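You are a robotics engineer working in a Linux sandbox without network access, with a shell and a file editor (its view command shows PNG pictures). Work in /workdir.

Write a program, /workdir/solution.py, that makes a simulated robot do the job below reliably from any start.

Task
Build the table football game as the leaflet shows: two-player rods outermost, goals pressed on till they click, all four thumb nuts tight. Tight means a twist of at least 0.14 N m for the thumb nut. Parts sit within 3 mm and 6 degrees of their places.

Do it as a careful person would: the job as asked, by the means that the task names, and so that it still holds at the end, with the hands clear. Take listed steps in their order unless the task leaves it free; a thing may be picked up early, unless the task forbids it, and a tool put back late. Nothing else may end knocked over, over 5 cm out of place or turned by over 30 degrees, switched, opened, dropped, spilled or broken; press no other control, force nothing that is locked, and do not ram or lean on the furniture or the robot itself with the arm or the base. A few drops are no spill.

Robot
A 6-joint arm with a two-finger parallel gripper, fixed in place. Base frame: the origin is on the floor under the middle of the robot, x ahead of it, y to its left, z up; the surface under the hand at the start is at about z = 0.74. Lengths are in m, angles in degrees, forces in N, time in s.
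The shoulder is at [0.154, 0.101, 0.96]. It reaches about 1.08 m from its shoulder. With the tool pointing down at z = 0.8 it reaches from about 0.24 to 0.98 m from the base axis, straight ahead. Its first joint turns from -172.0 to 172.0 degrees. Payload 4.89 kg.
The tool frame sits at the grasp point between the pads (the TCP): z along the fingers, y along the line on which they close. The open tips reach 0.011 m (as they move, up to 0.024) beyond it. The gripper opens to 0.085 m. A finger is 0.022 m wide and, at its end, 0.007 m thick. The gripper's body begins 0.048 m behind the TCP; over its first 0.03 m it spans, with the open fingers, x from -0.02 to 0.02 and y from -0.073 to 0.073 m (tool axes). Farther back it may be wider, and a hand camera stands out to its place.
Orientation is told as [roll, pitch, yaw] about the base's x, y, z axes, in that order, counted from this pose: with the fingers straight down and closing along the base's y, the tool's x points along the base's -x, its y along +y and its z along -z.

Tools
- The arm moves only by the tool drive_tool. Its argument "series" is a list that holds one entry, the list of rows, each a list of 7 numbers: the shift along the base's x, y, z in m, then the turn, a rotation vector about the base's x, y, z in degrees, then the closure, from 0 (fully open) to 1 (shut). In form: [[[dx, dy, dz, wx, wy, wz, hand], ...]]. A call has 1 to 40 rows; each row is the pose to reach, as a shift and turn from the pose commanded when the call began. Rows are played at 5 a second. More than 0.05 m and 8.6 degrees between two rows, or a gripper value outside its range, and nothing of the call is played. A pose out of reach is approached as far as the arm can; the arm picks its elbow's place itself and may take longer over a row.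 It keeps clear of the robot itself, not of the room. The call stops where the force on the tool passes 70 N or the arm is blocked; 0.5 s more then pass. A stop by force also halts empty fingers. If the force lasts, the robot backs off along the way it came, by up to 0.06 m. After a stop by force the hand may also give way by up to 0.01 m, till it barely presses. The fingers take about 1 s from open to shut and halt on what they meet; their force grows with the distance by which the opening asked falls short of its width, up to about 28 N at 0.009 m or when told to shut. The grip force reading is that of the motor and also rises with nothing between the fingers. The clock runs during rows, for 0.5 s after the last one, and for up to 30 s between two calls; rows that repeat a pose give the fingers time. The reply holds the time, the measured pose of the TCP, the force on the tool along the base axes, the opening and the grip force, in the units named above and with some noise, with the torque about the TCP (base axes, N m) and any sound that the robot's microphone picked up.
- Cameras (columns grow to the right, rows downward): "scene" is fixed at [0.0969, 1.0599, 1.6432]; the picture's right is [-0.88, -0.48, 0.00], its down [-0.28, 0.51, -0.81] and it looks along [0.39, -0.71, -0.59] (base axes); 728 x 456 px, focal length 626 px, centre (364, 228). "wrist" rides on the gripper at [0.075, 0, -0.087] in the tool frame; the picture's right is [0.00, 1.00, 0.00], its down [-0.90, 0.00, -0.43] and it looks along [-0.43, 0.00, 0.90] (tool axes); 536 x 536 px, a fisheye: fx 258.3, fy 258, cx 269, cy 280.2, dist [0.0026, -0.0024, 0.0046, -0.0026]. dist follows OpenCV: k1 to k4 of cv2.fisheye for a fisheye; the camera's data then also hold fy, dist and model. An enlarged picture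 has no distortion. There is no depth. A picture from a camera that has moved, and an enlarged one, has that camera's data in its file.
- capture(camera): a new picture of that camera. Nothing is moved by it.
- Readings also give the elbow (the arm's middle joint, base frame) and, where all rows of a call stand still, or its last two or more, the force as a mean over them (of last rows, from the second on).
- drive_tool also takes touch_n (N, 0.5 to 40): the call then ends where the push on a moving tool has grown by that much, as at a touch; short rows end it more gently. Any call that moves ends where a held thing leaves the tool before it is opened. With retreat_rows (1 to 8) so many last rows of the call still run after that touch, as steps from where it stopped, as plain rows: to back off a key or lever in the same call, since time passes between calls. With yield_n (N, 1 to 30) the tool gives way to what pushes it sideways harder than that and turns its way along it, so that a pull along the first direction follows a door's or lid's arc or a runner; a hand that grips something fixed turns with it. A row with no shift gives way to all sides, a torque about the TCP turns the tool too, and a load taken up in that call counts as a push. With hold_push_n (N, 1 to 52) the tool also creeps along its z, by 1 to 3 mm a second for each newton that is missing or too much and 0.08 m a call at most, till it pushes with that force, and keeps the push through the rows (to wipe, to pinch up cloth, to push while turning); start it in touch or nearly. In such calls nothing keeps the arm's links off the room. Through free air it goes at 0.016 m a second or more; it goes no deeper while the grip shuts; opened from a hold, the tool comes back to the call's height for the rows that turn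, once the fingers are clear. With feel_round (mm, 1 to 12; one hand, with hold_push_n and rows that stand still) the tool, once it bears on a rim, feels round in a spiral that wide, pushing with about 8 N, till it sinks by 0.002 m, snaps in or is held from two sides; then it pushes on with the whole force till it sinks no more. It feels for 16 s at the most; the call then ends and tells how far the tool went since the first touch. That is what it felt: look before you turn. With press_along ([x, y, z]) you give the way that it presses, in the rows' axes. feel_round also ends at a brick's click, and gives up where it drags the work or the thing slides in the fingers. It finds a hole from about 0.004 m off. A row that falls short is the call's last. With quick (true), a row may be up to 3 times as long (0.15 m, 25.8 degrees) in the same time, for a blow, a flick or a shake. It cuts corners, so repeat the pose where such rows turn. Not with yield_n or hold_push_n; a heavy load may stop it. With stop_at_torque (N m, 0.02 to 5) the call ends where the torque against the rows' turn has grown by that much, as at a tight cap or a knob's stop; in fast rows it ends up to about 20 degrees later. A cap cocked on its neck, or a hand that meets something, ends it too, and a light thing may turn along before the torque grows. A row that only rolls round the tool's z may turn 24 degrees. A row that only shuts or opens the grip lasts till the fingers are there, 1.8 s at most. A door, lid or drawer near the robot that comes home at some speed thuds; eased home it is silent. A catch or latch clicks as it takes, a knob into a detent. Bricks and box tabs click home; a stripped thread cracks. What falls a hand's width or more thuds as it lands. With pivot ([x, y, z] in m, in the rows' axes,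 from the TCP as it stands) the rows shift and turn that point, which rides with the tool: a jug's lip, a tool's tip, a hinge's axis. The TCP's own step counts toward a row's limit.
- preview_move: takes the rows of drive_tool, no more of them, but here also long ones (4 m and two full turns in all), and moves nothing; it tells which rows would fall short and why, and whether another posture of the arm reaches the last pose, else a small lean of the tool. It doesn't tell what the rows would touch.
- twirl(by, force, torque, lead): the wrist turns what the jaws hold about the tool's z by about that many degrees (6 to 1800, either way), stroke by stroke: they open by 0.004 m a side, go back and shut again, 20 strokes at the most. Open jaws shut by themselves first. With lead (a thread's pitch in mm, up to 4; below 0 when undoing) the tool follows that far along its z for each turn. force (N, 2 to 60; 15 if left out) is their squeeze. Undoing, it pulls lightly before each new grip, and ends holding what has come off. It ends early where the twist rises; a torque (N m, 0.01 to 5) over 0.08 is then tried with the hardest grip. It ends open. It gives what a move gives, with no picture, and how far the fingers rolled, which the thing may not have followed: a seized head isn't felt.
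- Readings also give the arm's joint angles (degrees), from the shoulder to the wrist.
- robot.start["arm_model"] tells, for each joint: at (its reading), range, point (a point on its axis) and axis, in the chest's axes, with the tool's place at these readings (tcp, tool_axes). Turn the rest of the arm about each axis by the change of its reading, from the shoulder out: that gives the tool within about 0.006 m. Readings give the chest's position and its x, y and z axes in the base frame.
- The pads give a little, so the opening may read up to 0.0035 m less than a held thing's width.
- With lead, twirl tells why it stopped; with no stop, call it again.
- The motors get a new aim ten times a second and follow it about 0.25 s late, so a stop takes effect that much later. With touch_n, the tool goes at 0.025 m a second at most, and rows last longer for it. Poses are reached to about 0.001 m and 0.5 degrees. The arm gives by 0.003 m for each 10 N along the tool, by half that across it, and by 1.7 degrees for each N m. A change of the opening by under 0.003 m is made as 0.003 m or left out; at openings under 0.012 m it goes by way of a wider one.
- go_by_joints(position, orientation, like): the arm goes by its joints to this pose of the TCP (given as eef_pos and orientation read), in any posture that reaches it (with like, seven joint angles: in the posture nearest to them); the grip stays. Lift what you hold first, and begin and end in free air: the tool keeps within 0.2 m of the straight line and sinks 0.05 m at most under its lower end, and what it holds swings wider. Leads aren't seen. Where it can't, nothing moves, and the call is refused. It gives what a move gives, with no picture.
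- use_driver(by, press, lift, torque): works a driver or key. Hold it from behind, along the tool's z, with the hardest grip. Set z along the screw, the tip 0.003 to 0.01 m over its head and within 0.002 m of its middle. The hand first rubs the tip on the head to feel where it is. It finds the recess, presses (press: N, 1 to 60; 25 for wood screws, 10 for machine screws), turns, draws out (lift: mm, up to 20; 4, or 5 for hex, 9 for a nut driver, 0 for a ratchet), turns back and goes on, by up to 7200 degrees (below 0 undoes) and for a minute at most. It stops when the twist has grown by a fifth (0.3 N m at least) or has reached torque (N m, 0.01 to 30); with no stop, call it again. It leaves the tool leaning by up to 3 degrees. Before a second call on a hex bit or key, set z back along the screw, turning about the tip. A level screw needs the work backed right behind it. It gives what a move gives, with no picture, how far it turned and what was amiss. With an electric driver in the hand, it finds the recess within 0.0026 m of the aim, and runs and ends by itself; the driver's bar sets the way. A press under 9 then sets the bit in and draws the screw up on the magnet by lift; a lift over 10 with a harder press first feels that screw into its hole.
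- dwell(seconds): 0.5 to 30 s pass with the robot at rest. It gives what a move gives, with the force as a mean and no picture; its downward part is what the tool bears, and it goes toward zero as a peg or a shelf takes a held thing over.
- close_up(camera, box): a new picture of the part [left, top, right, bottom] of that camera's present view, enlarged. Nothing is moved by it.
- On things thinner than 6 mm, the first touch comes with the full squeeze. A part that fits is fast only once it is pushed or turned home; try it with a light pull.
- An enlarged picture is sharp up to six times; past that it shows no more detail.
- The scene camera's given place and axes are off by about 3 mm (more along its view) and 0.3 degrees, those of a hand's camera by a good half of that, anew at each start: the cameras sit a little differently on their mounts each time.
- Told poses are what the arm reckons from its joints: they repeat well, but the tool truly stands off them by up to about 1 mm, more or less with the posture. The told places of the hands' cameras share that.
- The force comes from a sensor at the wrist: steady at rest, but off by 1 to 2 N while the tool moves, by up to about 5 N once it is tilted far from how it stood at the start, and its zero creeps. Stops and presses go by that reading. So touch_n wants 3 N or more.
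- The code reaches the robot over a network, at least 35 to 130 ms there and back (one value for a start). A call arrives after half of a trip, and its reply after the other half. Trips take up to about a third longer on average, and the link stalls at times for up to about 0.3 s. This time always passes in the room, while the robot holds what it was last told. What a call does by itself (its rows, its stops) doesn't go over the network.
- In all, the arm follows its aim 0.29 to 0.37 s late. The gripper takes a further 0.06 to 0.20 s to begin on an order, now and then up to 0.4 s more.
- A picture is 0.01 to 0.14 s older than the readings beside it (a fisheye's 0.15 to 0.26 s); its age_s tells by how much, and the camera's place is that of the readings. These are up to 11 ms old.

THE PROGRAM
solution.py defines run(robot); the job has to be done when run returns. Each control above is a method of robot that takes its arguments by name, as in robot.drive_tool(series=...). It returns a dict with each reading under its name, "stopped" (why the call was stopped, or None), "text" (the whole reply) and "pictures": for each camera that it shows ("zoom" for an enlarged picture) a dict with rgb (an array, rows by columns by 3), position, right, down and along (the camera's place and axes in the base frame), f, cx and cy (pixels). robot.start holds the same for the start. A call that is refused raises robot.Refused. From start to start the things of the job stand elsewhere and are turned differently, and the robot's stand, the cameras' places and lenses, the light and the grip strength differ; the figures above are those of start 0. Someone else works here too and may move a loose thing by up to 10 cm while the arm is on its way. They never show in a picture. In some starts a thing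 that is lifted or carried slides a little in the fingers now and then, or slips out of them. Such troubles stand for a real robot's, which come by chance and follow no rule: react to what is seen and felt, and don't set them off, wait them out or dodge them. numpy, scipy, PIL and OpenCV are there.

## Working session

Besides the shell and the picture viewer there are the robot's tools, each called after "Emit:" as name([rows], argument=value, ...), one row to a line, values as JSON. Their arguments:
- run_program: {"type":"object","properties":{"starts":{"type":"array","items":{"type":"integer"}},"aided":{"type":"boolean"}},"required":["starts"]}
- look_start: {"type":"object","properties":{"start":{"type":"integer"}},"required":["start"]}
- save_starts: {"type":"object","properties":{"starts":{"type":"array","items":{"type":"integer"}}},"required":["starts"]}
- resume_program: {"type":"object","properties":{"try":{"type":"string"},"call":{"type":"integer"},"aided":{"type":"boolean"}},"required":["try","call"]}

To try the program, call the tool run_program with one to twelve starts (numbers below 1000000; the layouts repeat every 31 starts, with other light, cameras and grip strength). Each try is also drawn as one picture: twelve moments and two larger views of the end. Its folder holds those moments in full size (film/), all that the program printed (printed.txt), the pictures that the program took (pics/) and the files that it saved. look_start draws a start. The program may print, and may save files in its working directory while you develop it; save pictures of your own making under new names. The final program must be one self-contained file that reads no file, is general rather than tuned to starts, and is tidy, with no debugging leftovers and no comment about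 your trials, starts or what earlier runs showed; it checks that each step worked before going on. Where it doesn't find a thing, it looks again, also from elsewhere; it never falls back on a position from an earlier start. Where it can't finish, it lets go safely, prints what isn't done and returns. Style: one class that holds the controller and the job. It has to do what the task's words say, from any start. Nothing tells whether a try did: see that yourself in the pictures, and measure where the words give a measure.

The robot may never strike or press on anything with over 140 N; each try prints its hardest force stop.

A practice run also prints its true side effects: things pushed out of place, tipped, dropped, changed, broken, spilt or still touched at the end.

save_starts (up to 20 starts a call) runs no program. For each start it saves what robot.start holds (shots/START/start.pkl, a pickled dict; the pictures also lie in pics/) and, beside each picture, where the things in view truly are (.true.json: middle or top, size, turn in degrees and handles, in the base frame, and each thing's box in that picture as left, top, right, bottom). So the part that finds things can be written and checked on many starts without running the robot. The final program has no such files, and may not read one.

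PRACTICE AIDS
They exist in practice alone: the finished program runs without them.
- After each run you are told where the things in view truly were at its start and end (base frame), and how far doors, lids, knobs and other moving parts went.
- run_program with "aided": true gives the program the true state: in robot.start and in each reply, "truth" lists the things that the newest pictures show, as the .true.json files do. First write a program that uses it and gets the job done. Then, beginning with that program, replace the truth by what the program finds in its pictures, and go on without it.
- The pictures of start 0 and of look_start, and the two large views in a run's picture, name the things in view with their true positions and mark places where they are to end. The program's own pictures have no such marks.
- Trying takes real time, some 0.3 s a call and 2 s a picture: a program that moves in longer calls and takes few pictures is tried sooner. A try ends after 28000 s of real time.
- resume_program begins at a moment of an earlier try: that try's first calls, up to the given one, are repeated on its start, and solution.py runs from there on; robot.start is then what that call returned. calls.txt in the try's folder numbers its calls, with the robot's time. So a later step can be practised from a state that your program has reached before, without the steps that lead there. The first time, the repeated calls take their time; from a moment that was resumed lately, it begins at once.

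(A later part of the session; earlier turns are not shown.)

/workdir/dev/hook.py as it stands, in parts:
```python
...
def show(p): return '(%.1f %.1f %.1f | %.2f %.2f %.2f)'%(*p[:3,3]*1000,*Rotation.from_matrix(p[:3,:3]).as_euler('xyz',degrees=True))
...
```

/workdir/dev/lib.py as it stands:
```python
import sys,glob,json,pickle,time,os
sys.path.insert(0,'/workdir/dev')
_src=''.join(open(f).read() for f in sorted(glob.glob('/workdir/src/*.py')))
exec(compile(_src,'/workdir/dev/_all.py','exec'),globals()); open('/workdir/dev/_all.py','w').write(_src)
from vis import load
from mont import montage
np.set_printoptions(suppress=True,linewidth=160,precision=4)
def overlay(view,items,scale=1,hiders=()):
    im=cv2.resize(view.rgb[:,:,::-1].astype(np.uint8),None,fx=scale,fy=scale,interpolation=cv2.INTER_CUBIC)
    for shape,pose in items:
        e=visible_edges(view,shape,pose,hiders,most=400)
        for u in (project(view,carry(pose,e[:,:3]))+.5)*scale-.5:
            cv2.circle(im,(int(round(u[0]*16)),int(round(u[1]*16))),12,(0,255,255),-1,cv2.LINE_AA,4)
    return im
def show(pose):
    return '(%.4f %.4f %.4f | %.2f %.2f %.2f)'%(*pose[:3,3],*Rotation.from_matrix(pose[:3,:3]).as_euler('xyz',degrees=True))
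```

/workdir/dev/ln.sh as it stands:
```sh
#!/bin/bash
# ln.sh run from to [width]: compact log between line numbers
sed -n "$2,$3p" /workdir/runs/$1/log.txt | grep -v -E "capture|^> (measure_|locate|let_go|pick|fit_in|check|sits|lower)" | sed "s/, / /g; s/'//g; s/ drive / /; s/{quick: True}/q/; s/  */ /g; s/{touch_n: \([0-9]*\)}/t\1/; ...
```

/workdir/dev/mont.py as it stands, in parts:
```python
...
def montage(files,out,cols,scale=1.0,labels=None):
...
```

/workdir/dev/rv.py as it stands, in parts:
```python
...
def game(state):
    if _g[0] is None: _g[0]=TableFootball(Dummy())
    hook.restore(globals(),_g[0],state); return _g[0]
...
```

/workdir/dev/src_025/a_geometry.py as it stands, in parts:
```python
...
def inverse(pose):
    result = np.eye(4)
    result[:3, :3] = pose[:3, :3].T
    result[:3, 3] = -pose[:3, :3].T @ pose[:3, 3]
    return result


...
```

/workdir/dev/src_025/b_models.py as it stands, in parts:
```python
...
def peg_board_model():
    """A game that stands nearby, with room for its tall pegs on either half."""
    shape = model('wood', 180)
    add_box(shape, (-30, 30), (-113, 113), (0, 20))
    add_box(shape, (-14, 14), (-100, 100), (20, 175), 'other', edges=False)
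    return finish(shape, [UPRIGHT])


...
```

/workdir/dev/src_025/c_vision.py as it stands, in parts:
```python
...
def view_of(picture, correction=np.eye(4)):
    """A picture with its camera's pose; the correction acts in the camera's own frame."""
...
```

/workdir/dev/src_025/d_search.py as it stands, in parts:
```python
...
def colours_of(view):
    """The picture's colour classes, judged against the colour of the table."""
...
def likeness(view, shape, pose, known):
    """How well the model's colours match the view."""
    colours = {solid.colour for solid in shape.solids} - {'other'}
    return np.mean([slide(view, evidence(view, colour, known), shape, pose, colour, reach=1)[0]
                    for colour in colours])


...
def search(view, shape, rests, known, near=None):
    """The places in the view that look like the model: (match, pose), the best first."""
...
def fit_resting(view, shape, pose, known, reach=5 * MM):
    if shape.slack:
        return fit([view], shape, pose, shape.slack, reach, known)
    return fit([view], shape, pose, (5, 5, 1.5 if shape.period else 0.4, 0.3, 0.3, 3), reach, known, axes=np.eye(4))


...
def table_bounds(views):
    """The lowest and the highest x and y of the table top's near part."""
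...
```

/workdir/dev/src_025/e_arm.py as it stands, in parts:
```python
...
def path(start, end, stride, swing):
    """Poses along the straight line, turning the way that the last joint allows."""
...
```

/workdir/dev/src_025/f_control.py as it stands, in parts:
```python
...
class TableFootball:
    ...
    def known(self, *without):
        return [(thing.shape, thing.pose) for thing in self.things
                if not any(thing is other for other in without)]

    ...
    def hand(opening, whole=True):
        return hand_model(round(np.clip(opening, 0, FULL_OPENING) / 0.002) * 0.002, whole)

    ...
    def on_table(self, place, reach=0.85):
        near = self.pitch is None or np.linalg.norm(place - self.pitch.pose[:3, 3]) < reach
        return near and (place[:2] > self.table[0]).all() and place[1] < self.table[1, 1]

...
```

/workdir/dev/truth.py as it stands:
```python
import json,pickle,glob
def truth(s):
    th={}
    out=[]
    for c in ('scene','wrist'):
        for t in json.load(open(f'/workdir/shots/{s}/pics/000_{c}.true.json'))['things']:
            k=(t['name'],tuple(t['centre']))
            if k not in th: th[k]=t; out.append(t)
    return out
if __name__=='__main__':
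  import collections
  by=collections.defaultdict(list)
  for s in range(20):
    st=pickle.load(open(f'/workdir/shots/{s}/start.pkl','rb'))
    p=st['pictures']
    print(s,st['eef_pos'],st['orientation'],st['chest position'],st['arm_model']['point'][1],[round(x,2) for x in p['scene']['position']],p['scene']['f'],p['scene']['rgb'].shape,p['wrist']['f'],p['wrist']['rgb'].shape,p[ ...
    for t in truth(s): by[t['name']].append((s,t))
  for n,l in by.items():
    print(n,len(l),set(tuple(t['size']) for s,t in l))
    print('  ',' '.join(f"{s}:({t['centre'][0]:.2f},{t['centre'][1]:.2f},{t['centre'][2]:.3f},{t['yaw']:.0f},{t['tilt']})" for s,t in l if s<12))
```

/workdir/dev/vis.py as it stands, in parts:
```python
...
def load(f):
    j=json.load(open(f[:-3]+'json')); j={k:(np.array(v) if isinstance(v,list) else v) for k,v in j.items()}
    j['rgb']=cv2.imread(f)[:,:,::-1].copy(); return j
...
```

View /workdir/runs/025_start64/film.png

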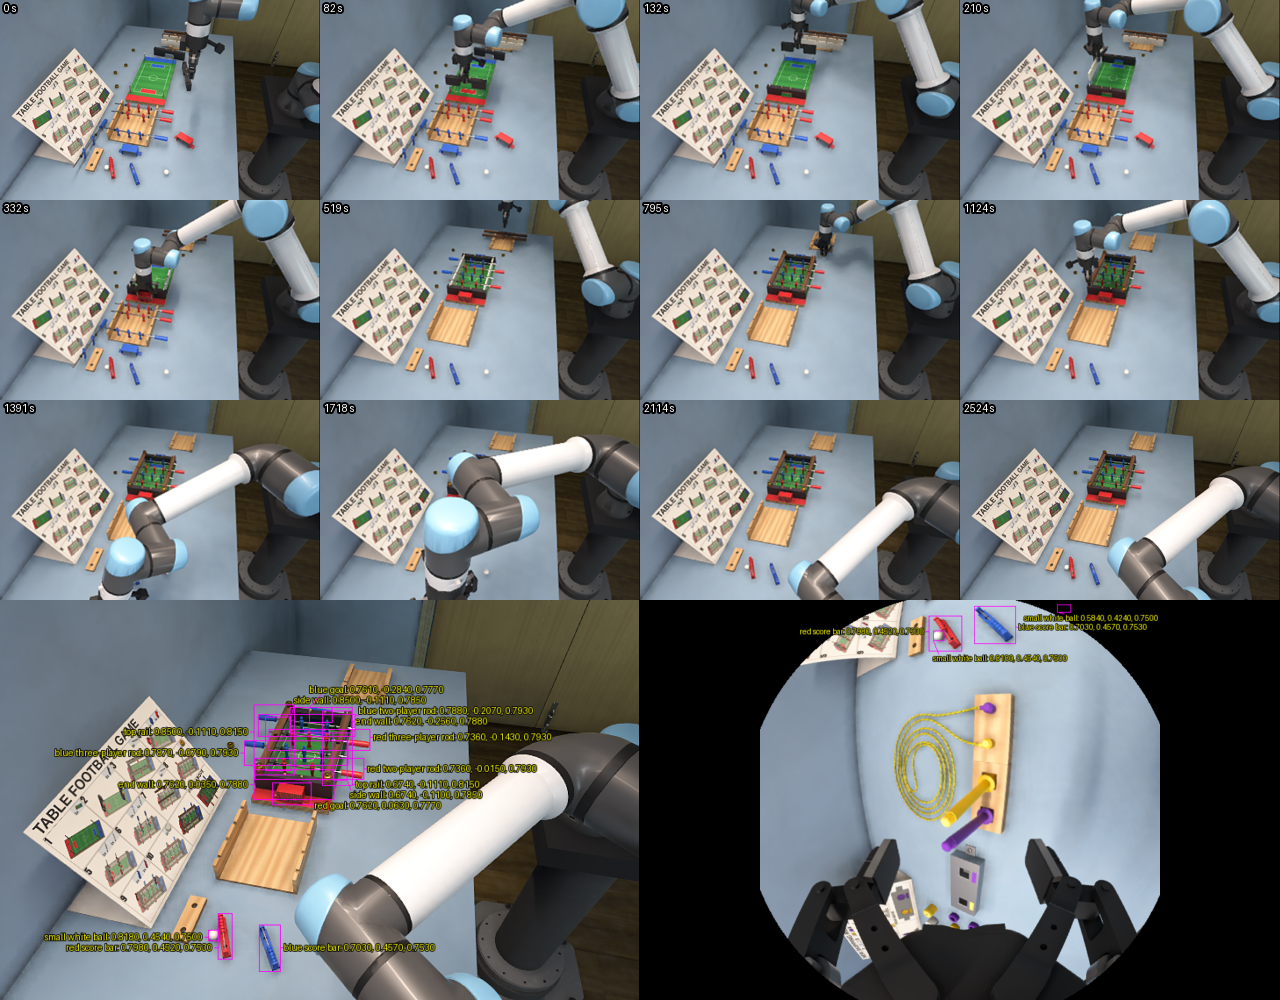

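```bash
cd /workdir && grep -n -A28 "correction" runs/025_start64/log.txt | cut -c1-110 | head -40; dev/ln.sh 025_start64 700 760 150
```

```text
30:  correction (-0.7 -0.7 -1.1 | 0.09 -0.09 -0.02) back 1.1151323211867779
31-   board (762.4 -108.7 760.0 | -0.08 0.00 -89.89)
32-   leaflet (949.8 251.5 739.2 | 0.00 -0.02 -0.65)
33-   rod rack (772.2 226.1 742.1 | 0.04 -0.01 90.12)
34-   wall rack (651.6 -544.1 739.9 | 0.00 0.09 -1.70)
35-   tray (879.7 430.5 739.8 | -0.04 0.05 0.73)
36-   peg board (653.9 -746.7 740.1 | -0.04 -0.02 90.09)
37-   red goal (532.8 266.6 740.1 | -0.11 -0.03 65.73)
38-   red three-player rod (770.9 152.3 791.9 | -0.06 0.15 -90.03)
39-   red two-player rod (770.8 202.0 792.1 | -0.83 2.86 -90.11)
40-   red score bar (796.4 453.0 739.7 | -0.05 -0.03 -151.76)
41-   blue goal (749.0 366.1 739.9 | 0.06 0.09 92.68)
42-   blue three-player rod (770.5 301.1 792.5 | -0.38 0.32 -89.85)
43-   blue two-player rod (913.0 393.6 786.1 | 11.94 0.36 -0.92)
44-   blue score bar (702.6 458.5 739.9 | 0.00 -0.02 35.20)
45-   end wall (716.0 -358.1 740.3 | -0.03 0.10 -97.30)
46-   end wall (580.1 -161.4 740.2 | -0.12 0.09 15.82)
47-   side wall (654.9 -467.2 746.9 | -0.38 0.16 -1.68)
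48-   side wall (652.3 -522.3 746.5 | 0.00 0.03 -1.64)
49-   top rail (649.8 -630.5 764.2 | 0.01 -0.05 -1.39)
50-   top rail (650.9 -576.2 764.2 | -0.05 0.03 -1.58)
51-   ball (675.7 604.0 740.0 | 0.00 0.00 -89.89)
52-   ball (580.8 421.7 740.0 | 0.00 0.00 -89.89)
53-   thumb nut (958.0 -206.8 740.0 | 0.00 0.00 -89.89)
54-   thumb nut (964.0 -378.0 740.0 | 0.00 0.00 -89.89)
55-   thumb nut (702.1 680.2 740.0 | 0.00 0.00 -89.89)
56-   thumb nut (945.5 -10.8 740.0 | 0.00 0.00 -89.89)
57-SAVED 18 cpu 33
58-> do_step end wall
#353 1 [673.6 35.7 850.7] [0.2 -0.1 -174.2] F [-0.1 -0.3 -0.1] T [0.03 0.01 0.01] w29.9 
#354 twirl {by: 1800 force: 15 torque: 0.25 lead: 1.0} [674.8 36.1 848.2] [0.6 -0.6 -164.1] F [0.2 -0.52 -0.56] T [0.03 0.03 0.0] w32.0 fingers rolled
#355 1 [673.7 36.0 848.2] [0.1 0.1 -164.1] F [0.4 0.0 -0.4] T [-0.02 0.07 0.01] w28.7 
#356 twirl {by: 1800 force: 15 torque: 0.25 lead: 1.0} [673.3 35.8 845.8] [0.9 -0.2 -164.1] F [-0.21 -0.12 -0.29] T [-0.01 0.04 -0.01] w32.0 fingers r
#357 1 [674.7 35.9 847.6] [-0.1 -0.2 -164.1] F [-0.3 0.0 -0.6] T [-0.02 -0.03 -0.03] w28.7 
#358 twirl {by: 1800 force: 15 torque: 0.25 lead: 1.0} [674.4 35.5 848.8] [-0.3 0.0 -35.3] F [0.08 -0.64 -0.65] T [0.06 0.01 0.0] w31.6 STOP the twist
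> is_tight
#359 2 [674.4 35.5 848.8] [-0.3 0.0 -35.3] F [0.02 -0.66 -0.5] T [0.07 0.06 -0.01] w19.6 g30 
#360 3 [674.3 35.5 848.8] [-0.2 0.0 -35.6] F [-0.01 -0.79 -0.46] T [0.05 0.1 0.22] w19.6 g30 
#361 2 [674.4 35.5 848.8] [-0.2 0.0 -36.1] F [0.04 -0.7 -0.63] T [0.06 0.02 0.01] w29.6 
#362 1 [674.4 35.5 848.8] [-0.2 0.0 -35.1] F [-0.6 -0.7 -0.5] T [0.06 -0.08 -0.01] w29.6 
 tight True
#363 5 [674.2 35.5 898.8] [-0.2 0.0 -35.1] F [-0.1 -1.0 -0.9] T [0.1 0.0 -0.01] w29.6 
SAVED 363 cpu 79
> do_step thumb nut
#364 18 q [685.5 676.0 852.2] [-0.1 -9.8 15.3] F [-0.39 0.37 -0.3] T [-0.03 -0.11 0.0] w37.6 
 view 64
 found (713.0 680.2 739.9 | 0.00 0.00 -90.15) share 0.67 n 95
 plan cost 11.1 width 20.0 fits 1 tilt 10 (713.0 680.2 739.9 | 0.00 0.00 -90.15)
#366 15 t7 [708.0 679.3 783.4] [-0.1 -9.7 15.3] F [-0.4 0.4 0.3] T [-0.09 -0.03 -0.02] w37.6 STOP 15
TROUBLE the fingers met something
#367 3 [695.8 675.8 851.0] [0.0 -10.1 14.9] F [-0.6 0.3 -0.3] T [-0.06 -0.07 -0.04] w37.6 
> search_for 
#368 10 q [691.8 646.6 960.2] [4.3 -19.4 33.6] F [-0.77 0.87 0.06] T [-0.15 -0.04 -0.08] w85.2 
 view 65
#370 9 q [703.8 668.5 890.2] [4.3 -19.5 34.1] F [-0.42 0.34 0.07] T [-0.1 -0.09 -0.04] w85.2 
 view 66
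#372 8 q [751.9 631.3 874.3] [28.5 -14.8 35.2] F [0.18 0.3 -1.18] T [0.02 0.0 0.0] w85.2 
 view 67
#374 10 q [661.0 714.3 880.6] [-20.4 -24.8 34.7] F [-0.25 0.28 1.09] T [-0.08 -0.01 -0.04] w85.2 
 view 68
 SEARCHED (802.9 706.3 738.3 | 20.25 35.84 57.51) share 0.72 n 287 thumb nut v68 cpu 5
> recover
#376 8 [661.1 714.3 910.4] [-20.4 -24.8 34.7] F [-0.69 0.37 0.58] T [-0.04 -0.01 -0.04] w85.2 
> do_step thumb nut
#377 27 q [939.7 -354.0 848.6] [-0.1 -19.8 -44.8] F [-0.4 -0.41 0.42] T [0.05 -0.04 0.06] w38.4 
 view 69
 found (964.7 -377.8 740.4 | 0.00 0.00 -90.15) share 0.85 n 96
 plan cost 12.4 width 20.0 fits 1 tilt 20 (964.7 -377.8 740.4 | 0.00 0.00 -90.15)
#379 15 t7 [961.9 -374.2 769.3] [-0.1 -19.8 -45.3] F [-0.7 -0.3 0.2] T [0.02 -0.05 0.05] w38.4 
 view 70
 preclose (964.5 -377.7 740.5 | -0.03 -0.06 -90.14) share 0.90 n 94
#381 2 [961.9 -374.2 769.6] [-0.1 -19.8 -45.3] F [-0.63 -0.24 0.74] T [-0.01 -0.02 0.03] w20.4 g30 
> set_aside 
#382 18 q [630.4 -394.1 783.9] [-0.1 -20.1 89.9] F [-0.34 0.17 -0.79] T [-0.08 -0.06 -0.02] w20.4 g30 
#383 24 t4 [630.1 -394.7 769.4] [-0.1 -20.1 89.9] F [-0.2 0.2 -0.5] T [-0.07 -0.01 0.0] w20.4 g30 STOP 13
#384 2 [630.2 -394.7 769.4] [-0.1 -20.1 89.9] F [-0.44 0.26 -0.47] T [-0.09 -0.06 -0.01] w30.4 
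#385 6 [630.0 -418.1 835.2] [-0.1 -20.1 89.9] F [-0.2 0.2 -1.4] T [0.0 -0.01 -0.04] w30.4 
> do_step thumb nut
```

```bash
cd /workdir && ls runs/025_start64/pics | head -20; cat dev/mont.py; cat dev/rv.py; cat dev/sv2.py; cat dev/t_survey.py; du -sh runs; df -h . | tail -1
```

```text
000_scene.json
000_scene.png
000_wrist.json
000_wrist.png
002_wrist.json
002_wrist.png
005_wrist.json
005_wrist.png
007_wrist.json
007_wrist.png
010_wrist.json
010_wrist.png
012_wrist.json
012_wrist.png
015_wrist.json
015_wrist.png
017_wrist.json
017_wrist.png
020_wrist.json
020_wrist.png
import sys,cv2,numpy as np
def montage(files,out,cols,scale=1.0,labels=None):
    ims=[cv2.imread(f) if isinstance(f,str) else f for f in files]
    h=max(i.shape[0] for i in ims);w=max(i.shape[1] for i in ims)
    rows=(len(ims)+cols-1)//cols
    M=np.zeros((rows*h,cols*w,3),np.uint8)
    for k,i in enumerate(ims):
        i=i.copy()
        lab=labels[k] if labels else (files[k] if isinstance(files[k],str) else str(k))
        cv2.putText(i,str(lab)[-40:],(5,15),cv2.FONT_HERSHEY_SIMPLEX,0.5,(0,255,255),1)
        M[k//cols*h:k//cols*h+i.shape[0],k%cols*w:k%cols*w+i.shape[1]]=i
    if scale!=1: M=cv2.resize(M,None,fx=scale,fy=scale,interpolation=cv2.INTER_AREA if scale<1 else cv2.INTER_CUBIC)
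    cv2.imwrite(out,M)
if __name__=='__main__':
    montage(sys.argv[4:],sys.argv[1],int(sys.argv[2]),float(sys.argv[3]))
"""Views and events of a finished run."""
from lib import *
import re,hook
def events(run):
    d='/workdir/runs/%s/'%run; st=sorted(glob.glob(d+'state*.pkl'),key=lambda f:int(re.findall(r'\d+',f)[-1]))
    corr=pickle.load(open(st[0],'rb'))['correction'] if st else np.eye(4)
    pics=sorted(f for f in glob.glob(d+'pics/*_wrist.png') if not os.path.basename(f).startswith('000'))
    out=[]; step=''; tool=None; n=0; state=None
    for l in open(d+'log.txt'):
        m=re.match(r'#\d+ t[\d.]+ .*?\[([-\d., ]+)\] \[([-\d., ]+)\] F.* w([\d.]+)',l)
        if m: tool=shift(*np.array(eval(m[1]))*MM)@turn('xyz',*eval(m[2]))@DOWN; w=float(m[3])*MM
        if l.startswith('> do_step'): step=l[10:].strip()
        if l.startswith('SAVED'): state=d+'state%s.pkl'%l.split()[1]
        if l.startswith('  view'): n=int(l.split()[1])
        m=re.match(r'\s+(found|NOTFOUND|preclose|held|off|board|SEARCHED) \(([-\d. ]+)\|([-\d. ]+)\)',l)
        if m and n:
            p=shift(*np.array(m[2].split(),float)*MM)@turn('xyz',*np.array(m[3].split(),float))
            out.append(Record(kind=m[1],pose=p,step=step,n=n,tool=tool,w=w,state=state,pic=pics[n-1] if n<=len(pics) else None,corr=corr,line=l.strip(),run=run))
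    return out
def view_at(e):
    j=json.load(open(e.pic[:-4]+'.json')); j['rgb']=cv2.imread(e.pic)[:,:,::-1]
    v=view_of(j,e.corr); v.hiders=[(TableFootball.hand(e.w,False),e.tool)]; return v
class Dummy:
    start={'eef_pos':[.4,0,1],'orientation':[0,0,0],'force':[0,0,0],'ft_torque':[0,0,0],'width':.085}
_g=[None]
def game(state):
    if _g[0] is None: _g[0]=TableFootball(Dummy())
    hook.restore(globals(),_g[0],state); return _g[0]
def rng(s): return range(s) if isinstance(s,int) else s
"""States for the mock from the 4-view surveys of run 009."""
from tr import *
from sv import *
for s in map(int,sys.argv[1:]):
    r=Replay(f'009_start{s}'); g=TableFootball(r); g.STATIONS=g.STATIONS[:4]; g.travel=lambda p:None; g.calibrate=lambda:None
    def look():
        v=view_of(load(r.fs.pop(0)))
        cam=np.eye(4); cam[:3,:3]=np.array([[0,1,0],[-.903,0,-.43],[-.43,0,.903]]).T; cam[:3,3]=.075,0,-.087
        v.hiders=[(g.hand(.085,False),v.told@inverse(cam))]; return v
    g.look=look; g.survey(); g.aim=tool_pose([.62,-.1,.95],120); T=truth(s); line=[]
    for t in g.things:
        n={'ball':'small white ball'}.get(t.name,t.name); m=t.shape
        err=min([(np.linalg.norm(carry(tpose(q),m.middle)-carry(t.pose,m.middle))/MM,apart(tpose(q),t.pose)[1]%(m.period or 1e-3)) for q in T if q['name']==n] or [(0,0)])
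        if err[0]>7 or 8<err[1]<(m.period-8): line.append('%s err %.0f/%.0f'%(n,*err))
    print(s,len(g.things),*line,sep=' | ',flush=True)
    r.n=s; os.chdir('/workdir/dev/st'); hook.save(g)

def run(robot):
    import time
    g=TableFootball(robot)
    g.move(shift(z=1.04-g.aim[2,3])@g.aim)
    for y in (0.58,0.24,-0.10,-0.46):
        g.move(tool_pose([0.63,y,1.03],-90,8),stride=0.09,swing=20,rest=2,quick=True)
        print(g.reading['time'],g.reading['eef_pos'],g.reading['orientation'],g.reading['joint angles'],roll_of(g.aim),g.reading['stopped'])
        robot.capture(camera='wrist')
    for yaw in (-150,-60,30,120):
        g.move(tool_pose([0.66,-0.1,0.99],yaw,0),stride=0.09,swing=20,rest=2,quick=True)
        print(g.reading['time'],g.reading['eef_pos'],g.reading['orientation'],g.reading['joint angles'],roll_of(g.aim),g.reading['stopped'])
        robot.close_up(camera='wrist',box=[99,40,439,380])
6.3G	runs
/dev/vda        252G  7.9G   74G  10% /
```

```bash
cd /workdir && P=runs/025_start64/pics; python3 dev/mont.py dev/m.png 3 1 $P/002_wrist.png $P/005_wrist.png $P/007_wrist.png $P/010_wrist.png $P/012_wrist.png $P/000_scene.png; cat dev/lib.py dev/py.sh; cat dev/sv.py
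```

```text
import sys,glob,json,pickle,time,os
sys.path.insert(0,'/workdir/dev')
_src=''.join(open(f).read() for f in sorted(glob.glob('/workdir/src/*.py')))
exec(compile(_src,'/workdir/dev/_all.py','exec'),globals()); open('/workdir/dev/_all.py','w').write(_src)
from vis import load
from mont import montage
np.set_printoptions(suppress=True,linewidth=160,precision=4)
def overlay(view,items,scale=1,hiders=()):
    im=cv2.resize(view.rgb[:,:,::-1].astype(np.uint8),None,fx=scale,fy=scale,interpolation=cv2.INTER_CUBIC)
    for shape,pose in items:
        e=visible_edges(view,shape,pose,hiders,most=400)
        for u in (project(view,carry(pose,e[:,:3]))+.5)*scale-.5:
            cv2.circle(im,(int(round(u[0]*16)),int(round(u[1]*16))),12,(0,255,255),-1,cv2.LINE_AA,4)
    return im
def show(pose):
    return '(%.4f %.4f %.4f | %.2f %.2f %.2f)'%(*pose[:3,3],*Rotation.from_matrix(pose[:3,:3]).as_euler('xyz',degrees=True))
#!/bin/bash
# py.sh file args: python with dev/ on the path
cd /workdir/dev; PYTHONPATH=/workdir/dev:$PYTHONPATH python3 "$@"
"""Replays the survey of a run through the real code."""
from lib import *
import hook
class Replay:
    class Refused(Exception): pass
    def __init__(s,run):
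        s.fs=sorted(glob.glob(f'/workdir/runs/{run}/pics/*wrist.png'))[1:]; s.n=0
        s.start={'eef_pos':[0,0,1],'orientation':[0,0,0],'force':[0,0,0],'ft_torque':[0,0,0],'width':.085}
def replay(run):
    r=Replay(run); g=TableFootball(r); V=[]
    g.travel=lambda p:None
    def look():
        v=view_of(load(r.fs.pop(0)),g.correction)
        cam=np.eye(4); cam[:3,:3]=np.array([[0,1,0],[-.903,0,-.43],[-.43,0,.903]]).T; cam[:3,3]=.075,0,-.087
        v.hiders=[(g.hand(.085,False),v.told@inverse(cam))]; V.append(v); return v
    g.look=look; g.survey(); return g,V
if __name__=='__main__':
    g,V=replay(sys.argv[1])
    for t in g.things: print(t.name,show(t.pose))
    montage([overlay(v,g.known(),1.2) for v in V[:5]],'/workdir/dev/a.png',3)
    m=g.kinds['ball'].shape; kn=g.known(*g.loose('ball'))
    for i,v in enumerate(V[:5]):
        for match,p in search(v,m,m.rests,kn)[:4]:
            q,sh,n=fit_resting(v,m,raised_clear(v,m,p,kn),kn); print(i,round(match,2),q[:3,3].round(3),round(sh,2),n,round(likeness(v,m,q,kn),2),g.on_table(q[:3,3]))
```

View /workdir/dev/m.png

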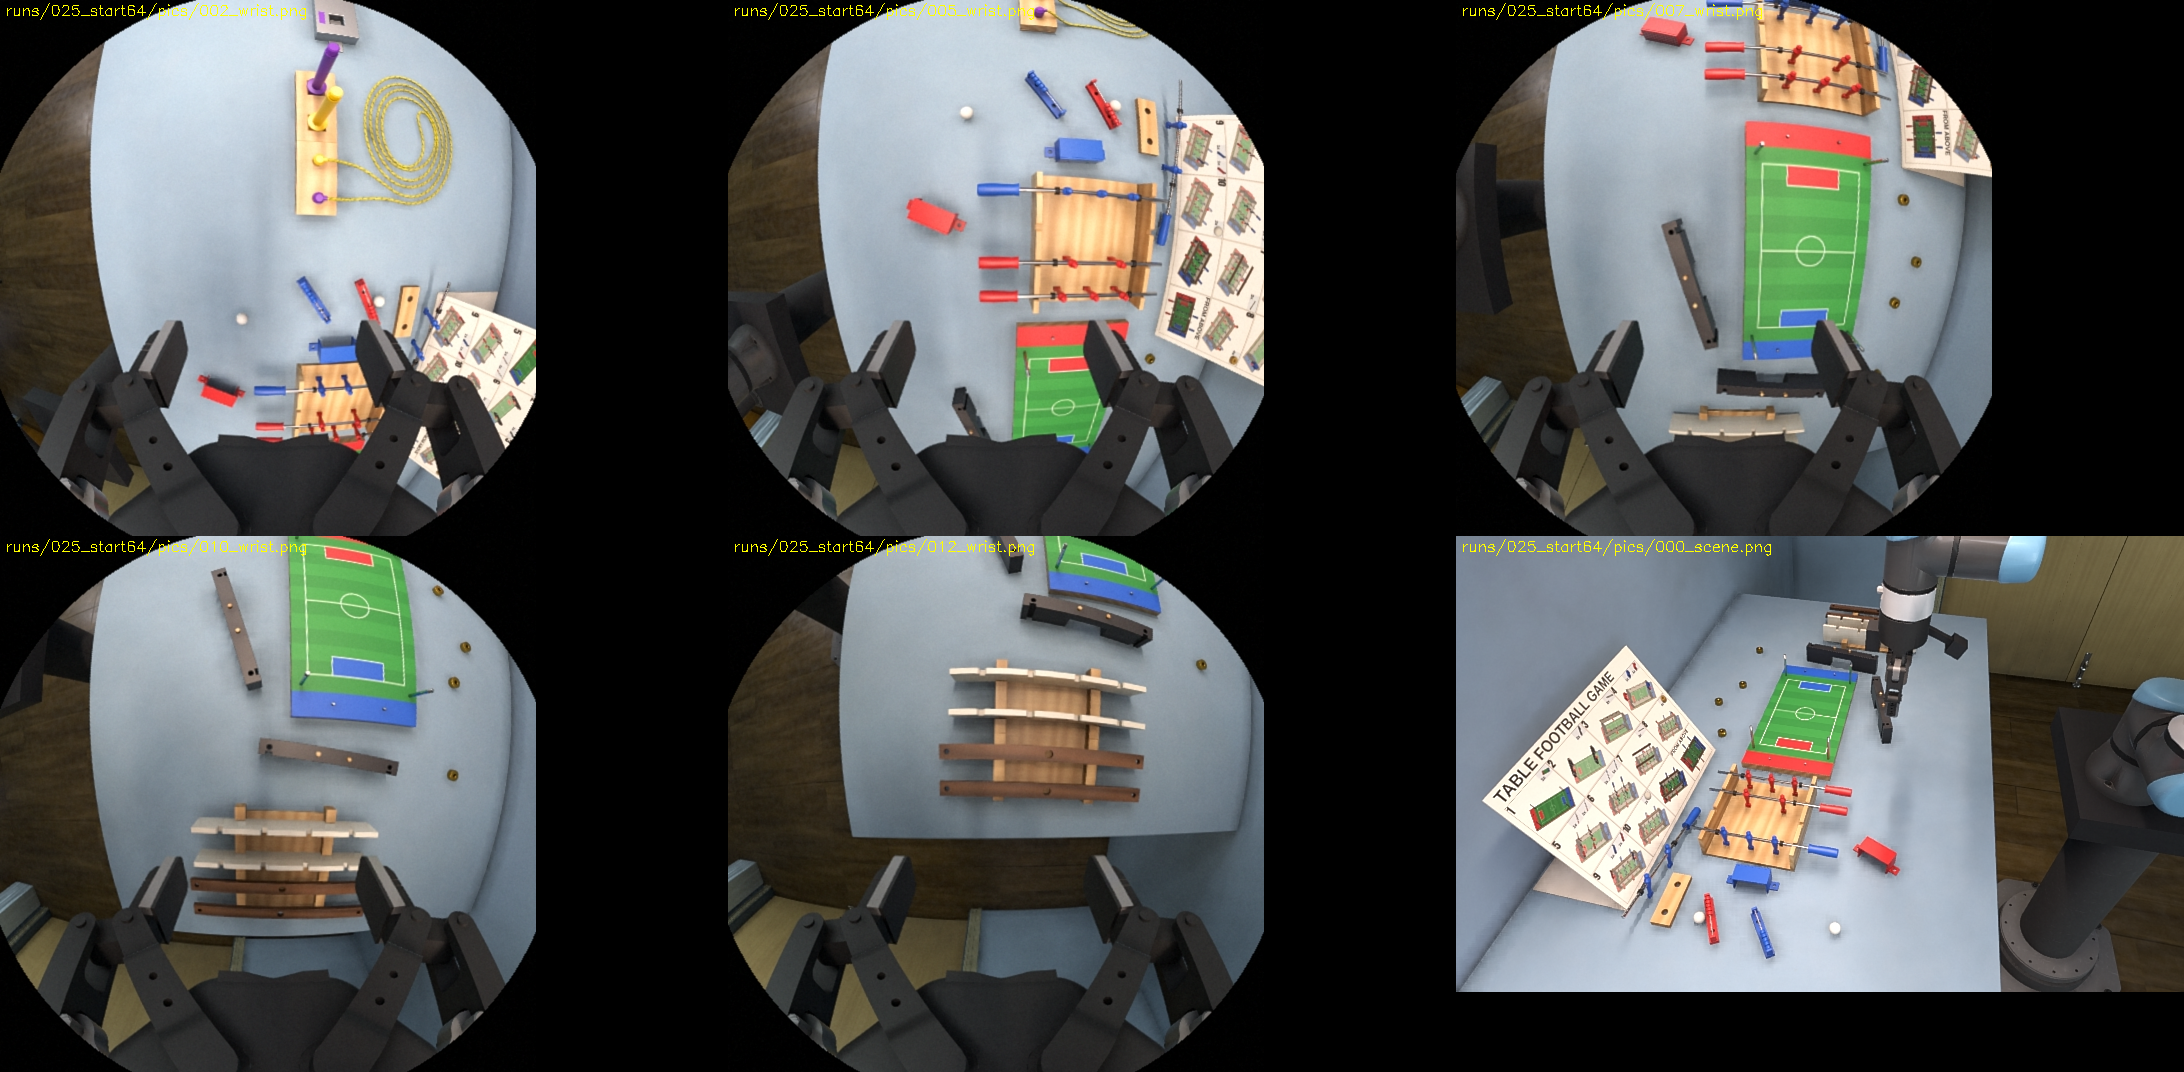

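```bash
cd /workdir && ls runs/025_start64 | grep -v -E "^(v|f|load|fall|state)[0-9]" ; ls runs | tr '\n' ' '; cat dev/tr.py; ls shots | tr '\n' ' '; for r in runs/02[1-5]_*; do echo -n "$(basename $r): "; grep -m1 "peg board" $r/log.txt | cut -c1-70 || true; echo; done 2>/dev/null | grep -v "^$" | head -50
```

```text
calls.txt
film
film.png
log.txt
pics
printed.txt
solution.py
002_start0 003_start0 004_start0 005_start0 006_start0 007_start0 008_start0 009_start1 009_start10 009_start11 009_start13 009_start2 009_start3 009_start4 009_start5 009_start6 009_start7 009_start8 009_start9 010_start1 011_start1 012_start1 013_start1 014_start0 014_start2 014_start3 014_start4 015_start0 015_start2 016_start0 017_start11 017_start3 017_start4 017_start5 017_start6 017_start7 017_start8 017_start9 018_start10 018_start11 018_start12 018_start13 018_start5 018_start6 018_start7 018_start9 019_start10 019_start11 019_start14 019_start15 019_start16 019_start17 019_start18 019_start9 020_start11 020_start14 020_start16 020_start9 021_start15 021_start18 021_start19 021_start31 021_start32 021_start33 021_start34 021_start35 022_start31 023_start32 024_start36 024_start37 024_start38 024_start39 024_start40 024_start41 024_start42 024_start43 024_start44 024_start45 024_start46 024_start47 025_start45 025_start48 025_start49 025_start50 025_start62 025_start63 025_start64 025_start65 025_start66 025_start67 025_start68 025_start69 from lib import *
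from truth import truth
M={'end wall':end_wall_model(),'side wall':side_wall_model(),'top rail':rail_model(),'small white ball':ball_model()}
for c in ('red','blue'):
    M[c+' goal']=goal_model(c); M[c+' score bar']=score_bar_model(c)
    M[c+' two-player rod']=rod_model(c,(-38,38)); M[c+' three-player rod']=rod_model(c,(-50,0,50))
M.update({'pitch':pitch_model(),'leaflet':leaflet_model(),'rod rack':rod_rack_model(),'wall rack':wall_rack_model(),'tray':tray_model(),'peg board':peg_board_model(),'nut':nut_model()})
def tpose(t):
    m=M[t['name']]
    R=turn('z',t['yaw']+180*('score' in t['name'] or t['name']=='blue goal'))@(turn('x',t['tilt']) if 'rod' in t['name'] else np.eye(4))
    return shift(*t['centre'])@R@shift(*-m.middle)
STARTS=(1,2,3,4,5,6,7,8,9,10,11,13)
def survey(s):
    return [view_of(load(f)) for f in sorted(glob.glob(f'/workdir/runs/009_start{s}/pics/*wrist.png'))[1:]]
0 1 10 11 12 13 14 15 16 17 18 19 2 3 4 5 6 7 8 9 021_start15:    peg board (597.6 608.7 740.0 | -0.00 0.07 -0.11)
021_start18:    peg board (698.6 708.1 739.7 | 0.01 -0.36 -0.19)
021_start19:    peg board (596.4 707.8 740.0 | 0.04 0.06 0.31)
021_start31:    peg board (599.4 657.9 740.4 | 0.02 0.04 -0.05)
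021_start32:    peg board (648.3 760.2 740.2 | 0.22 0.02 -0.03)
021_start33:    peg board (698.5 708.8 739.8 | 0.02 -0.22 -0.19)
021_start34:    peg board (596.4 609.5 740.0 | -0.00 0.13 -0.22)
021_start35:    peg board (597.1 857.5 740.0 | -0.04 0.03 0.17)
022_start31: 
023_start32: 
024_start36: 
024_start37:    peg board (621.1 -707.5 740.2 | -0.03 0.00 89.40)
024_start38:    peg board (597.0 607.7 740.3 | -0.00 0.12 0.11)
024_start39:    peg board (598.0 760.1 740.0 | 0.14 0.08 0.13)
024_start40:    peg board (649.1 657.9 742.6 | 0.08 0.04 -0.60)
024_start41:    peg board (648.4 759.5 740.4 | 0.22 0.03 -0.40)
024_start42:    peg board (647.5 609.7 742.9 | -0.00 0.04 -0.15)
024_start43:    peg board (597.0 761.7 740.0 | 0.12 0.06 0.23)
024_start44:    peg board (596.2 760.1 740.1 | 0.16 0.06 0.34)
024_start45:    peg board (597.3 708.7 739.8 | 0.01 0.07 0.18)
024_start46:    peg board (596.9 610.8 740.4 | 0.01 0.08 0.04)
024_start47:    peg board (597.3 707.3 740.0 | 0.04 0.04 0.13)
025_start45:    peg board (597.3 708.6 739.8 | 0.01 0.09 0.15)
025_start48:    peg board (599.0 758.1 740.2 | 0.13 0.03 0.01)
025_start49:    peg board (698.4 708.4 739.6 | -0.00 -0.13 -0.35)
025_start50:    peg board (600.0 707.6 739.8 | 0.02 0.10 -0.20)
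025_start62:    peg board (596.9 658.1 740.0 | 0.01 0.06 -0.14)
025_start63:    peg board (647.2 760.1 740.1 | 0.22 0.03 -0.02)
025_start64:    peg board (653.9 -746.7 740.1 | -0.04 -0.02 90.09)
025_start65:    peg board (597.2 608.3 740.0 | 0.00 0.12 0.10)
025_start66:    peg board (597.9 866.2 739.5 | 0.04 0.11 0.12)
025_start67:    peg board (596.1 759.8 739.9 | 0.13 0.07 0.21)
025_start68:    peg board (596.7 760.4 740.2 | 0.16 0.07 -0.00)
025_start69:    peg board (597.4 607.6 740.0 | 0.00 0.07 0.25)
```

```bash
cd /workdir && cat dev/truth.py; ls shots/2 shots/2/pics; python3 -c "
import json,glob
for f in glob.glob('shots/2/pics/*true.json'):
    j=json.load(open(f)); print(f,type(j),len(j), [t['name'] for t in (j if isinstance(j,list) else j['things'])])
"
```

```text
import json,pickle,glob
def truth(s):
    th={}
    out=[]
    for c in ('scene','wrist'):
        for t in json.load(open(f'/workdir/shots/{s}/pics/000_{c}.true.json'))['things']:
            k=(t['name'],tuple(t['centre']))
            if k not in th: th[k]=t; out.append(t)
    return out
if __name__=='__main__':
  import collections
  by=collections.defaultdict(list)
  for s in range(20):
    st=pickle.load(open(f'/workdir/shots/{s}/start.pkl','rb'))
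    p=st['pictures']
    print(s,st['eef_pos'],st['orientation'],st['chest position'],st['arm_model']['point'][1],[round(x,2) for x in p['scene']['position']],p['scene']['f'],p['scene']['rgb'].shape,p['wrist']['f'],p['wrist']['rgb'].shape,p['wrist'].get('model'))
    for t in truth(s): by[t['name']].append((s,t))
  for n,l in by.items():
    print(n,len(l),set(tuple(t['size']) for s,t in l))
    print('  ',' '.join(f"{s}:({t['centre'][0]:.2f},{t['centre'][1]:.2f},{t['centre'][2]:.3f},{t['yaw']:.0f},{t['tilt']})" for s,t in l if s<12))
shots/2:
pics
start.pkl

shots/2/pics:
000_scene.json
000_scene.png
000_scene.true.json
000_wrist.json
000_wrist.png
000_wrist.true.json
shots/2/pics/000_wrist.true.json <class 'dict'> 2 ['end wall', 'side wall', 'top rail', 'red score bar', 'small white ball', 'end wall', 'side wall', 'top rail', 'blue score bar', 'small white ball', 'red two-player rod', 'blue three-player rod', 'red three-player rod', 'blue two-player rod', 'red goal', 'blue goal']
shots/2/pics/000_scene.true.json <class 'dict'> 2 ['end wall', 'side wall', 'top rail', 'red score bar', 'small white ball', 'end wall', 'side wall', 'top rail', 'blue score bar', 'small white ball', 'red two-player rod', 'blue three-player rod', 'red three-player rod', 'blue two-player rod', 'red goal', 'blue goal']
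```

```bash
cd /workdir && cat > dev/bench.py <<'EOF'
"""Survey views of finished runs, with the things that the run's survey noted."""
from rv import *
CAM=np.eye(4); CAM[:3,:3]=np.array([[0,1,0],[-.903,0,-.43],[-.43,0,.903]]).T; CAM[:3,3]=.075,0,-.087
def first_state(run): return min(glob.glob(f'/workdir/runs/{run}/state*.pkl'),key=lambda f:int(re.findall(r'\d+',f)[-1]))
def runs():
    out=[]
    for d in sorted(glob.glob('/workdir/runs/0*')):
        r=os.path.basename(d)
        if r<'017' or not os.path.exists(d+'/log.txt'): continue
        head=open(d+'/log.txt').read(6000).split('> calibrate')
        if len(head)>1 and head[0].count('  view')==5 and glob.glob(d+'/state*.pkl'): out.append(r)
    return out
def setup(run):
    g=game(first_state(run)); V=[]
    for f in sorted(glob.glob(f'/workdir/runs/{run}/pics/*wrist.png'))[1:6]:
        v=view_of(load(f),g.correction); v.hiders=[(g.hand(.085,False),v.told@inverse(CAM))]; V.append(v)
    g.table=table_bounds(V)
    return g,V
EOF
cat > /tmp/a.py <<'EOF'
from bench import *
print(len(runs()),runs())
ims=[]
for run in ('025_start64','024_start36','024_start37','021_start33'):
    g,V=setup(run); shape=peg_board_model(); known=g.known()[:5]
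    print(run,g.table.round(3).tolist())
    for i,v in enumerate(V):
        for match,p in search(v,shape,shape.rests,known)[:3]:
            q,sh,n=fit_resting(v,shape,p,known)
            if match>.2: print('  ',i,round(match,2),show(q),round(sh,2),n,round(likeness(v,shape,q,known),2),g.on_table(q[:3,3],1.1))
    v=V[0] if V[0].pose[1,3]>0 else V[-1]; c=colours_of(v); im=v.rgb[:,:,::-1].astype(np.uint8).copy(); m=np.zeros_like(im)
    m[c['wood']]=(0,120,255); m[c['white']]+=np.uint8((255,100,0)); m[c['brass']]=(0,255,0)
    ims+=[im[:300,200:500],m[:300,200:500]]
montage(ims,'/workdir/dev/m.png',4)
EOF
dev/py.sh /tmp/a.py
```

```text
60 ['017_start11', '017_start3', '017_start4', '017_start5', '017_start6', '017_start7', '017_start8', '017_start9', '018_start10', '018_start11', '018_start12', '018_start13', '018_start5', '018_start6', '018_start7', '018_start9', '019_start10', '019_start11', '019_start14', '019_start15', '019_start16', '019_start17', '019_start18', '019_start9', '020_start11', '020_start14', '020_start16', '020_start9', '021_start15', '021_start18', '021_start19', '021_start31', '021_start32', '021_start33', '021_start34', '021_start35', '024_start36', '024_start37', '024_start38', '024_start39', '024_start40', '024_start41', '024_start42', '024_start43', '024_start44', '024_start45', '024_start46', '024_start47', '025_start45', '025_start48', '025_start49', '025_start50', '025_start62', '025_start63', '025_start64', '025_start65', '025_start66', '025_start67', '025_start68', '025_start69']
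025_start64 [[0.308, -0.845], [0.918, 0.973]]
   0 0.7 (0.2778 0.6381 0.7394 | -0.01 -0.02 -0.00) 0.53 403 0.67 False
   0 0.32 (0.7012 0.7093 0.7407 | 0.04 -0.01 -3.22) 0.65 389 0.32 True
   1 0.76 (0.2777 0.3227 0.7397 | 0.00 -0.03 0.06) 0.43 401 0.71 False
   1 0.33 (0.3733 0.0601 0.7400 | 0.00 -0.00 99.12) 0.1 376 0.32 True
   1 0.26 (0.6939 0.6885 0.7398 | 0.02 0.12 1.81) 0.53 237 0.26 True
   2 0.67 (0.2774 -0.1770 0.7396 | -0.12 -0.01 0.28) 0.53 451 0.67 False
   2 0.59 (0.2670 0.1072 0.7401 | -0.00 0.00 44.66) 0.05 404 0.59 False
   2 0.32 (0.1955 -0.3046 0.7401 | -0.01 0.03 93.83) 0.3 456 0.21 False
   3 0.71 (0.2777 -0.3084 0.7396 | 0.00 -0.03 0.13) 0.4 402 0.69 False
   4 0.76 (0.6540 -0.7467 0.7400 | -0.02 -0.02 90.09) 0.45 390 0.71 True
   4 0.66 (0.2726 -0.4384 0.7400 | -0.00 -0.01 18.76) 0.1 449 0.65 False
024_start36 [[0.23, -0.84], [0.918, 0.967]]
   0 0.74 (0.1778 -0.5868 0.7396 | -0.01 -0.02 -0.25) 0.33 406 0.72 False
   0 0.74 (0.1779 -0.5862 0.7397 | -0.02 -0.01 -0.24) 0.33 406 0.72 False
   1 0.68 (0.1772 -0.3348 0.7395 | -0.02 -0.02 -0.35) 0.46 410 0.66 False
   1 0.36 (0.4736 -0.6268 0.7401 | -0.00 -0.01 10.25) 0.27 317 0.34 True
   1 0.25 (0.7843 -0.5905 0.7403 | 0.04 -0.01 159.80) 0.11 422 0.25 True
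   2 0.55 (0.1858 -0.1856 0.7397 | -0.03 0.01 171.51) 0.21 452 0.54 False
   2 0.49 (0.0923 -0.4126 0.7397 | -0.04 0.01 124.90) 0.14 315 0.49 False
   2 0.38 (0.1785 0.1649 0.7396 | -0.05 -0.01 -0.01) 0.46 305 0.38 False
   3 0.74 (0.1768 0.2618 0.7394 | 0.04 -0.02 -0.31) 0.45 409 0.71 False
   4 0.68 (0.1775 0.6152 0.7398 | -0.01 -0.02 -0.12) 0.44 409 0.67 False
   4 0.43 (0.1249 0.2404 0.7397 | -0.03 0.00 128.30) 0.04 228 0.42 False
024_start37 [[0.23, -0.845], [0.918, 0.965]]
   0 0.76 (0.1785 -0.5285 0.7395 | 0.02 -0.02 -0.17) 0.38 407 0.71 False
   0 0.76 (0.6215 -0.6997 0.7401 | -0.04 -0.03 89.96) 0.45 376 0.76 True
   1 0.68 (0.1787 -0.3374 0.7395 | -0.00 -0.03 -0.08) 0.47 410 0.65 False
   1 0.36 (0.4583 -0.6268 0.7399 | 0.02 0.01 8.53) 0.15 366 0.35 True
   1 0.31 (0.6538 -0.6796 0.7402 | -0.00 0.02 78.66) 0.18 400 0.31 True
   2 0.52 (0.1781 -0.3092 0.7392 | -0.04 0.04 179.66) 0.39 339 0.49 False
   2 0.37 (0.1798 0.1662 0.7396 | -0.01 -0.02 0.01) 0.43 291 0.36 False
   3 0.75 (0.1670 0.2622 0.7402 | 0.02 0.01 -0.64) 0.1 409 0.7 False
   4 0.68 (0.1785 0.4757 0.7394 | 0.03 -0.02 -0.06) 0.35 455 0.65 False
   4 0.3 (0.1098 0.3657 0.7400 | -0.00 -0.00 118.87) 0.05 541 0.3 False
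021_start33 [[0.322, -0.838], [0.918, 0.973]]
   0 0.7 (0.2784 0.4509 0.7396 | 0.01 -0.02 -0.04) 0.35 451 0.67 False
   0 0.67 (0.6985 0.7088 0.7398 | 0.02 -0.22 -0.19) 0.63 388 0.68 True
   1 0.63 (0.2079 0.1847 0.7397 | 0.02 0.00 107.06) 0.56 518 0.6 False
   1 0.48 (0.2335 0.0069 0.7399 | 0.01 -0.02 121.42) 0.49 503 0.46 False
   1 0.29 (0.7807 0.6402 0.7401 | -0.05 -0.02 98.76) 0.33 280 0.29 True
   2 0.82 (0.2784 -0.1779 0.7399 | -0.14 -0.02 0.24) 0.52 451 0.8 False
   2 0.63 (0.2652 0.1205 0.7399 | -0.00 -0.01 35.10) 0.07 384 0.63 False
   3 0.75 (0.2782 -0.3003 0.7396 | 0.01 -0.02 0.05) 0.46 402 0.7 False
   3 0.36 (0.4461 -0.7479 0.7394 | -0.01 -0.01 90.15) 0.57 251 0.35 True
   4 0.69 (0.2725 -0.4356 0.7400 | -0.01 0.01 15.02) 0.15 449 0.69 False
```

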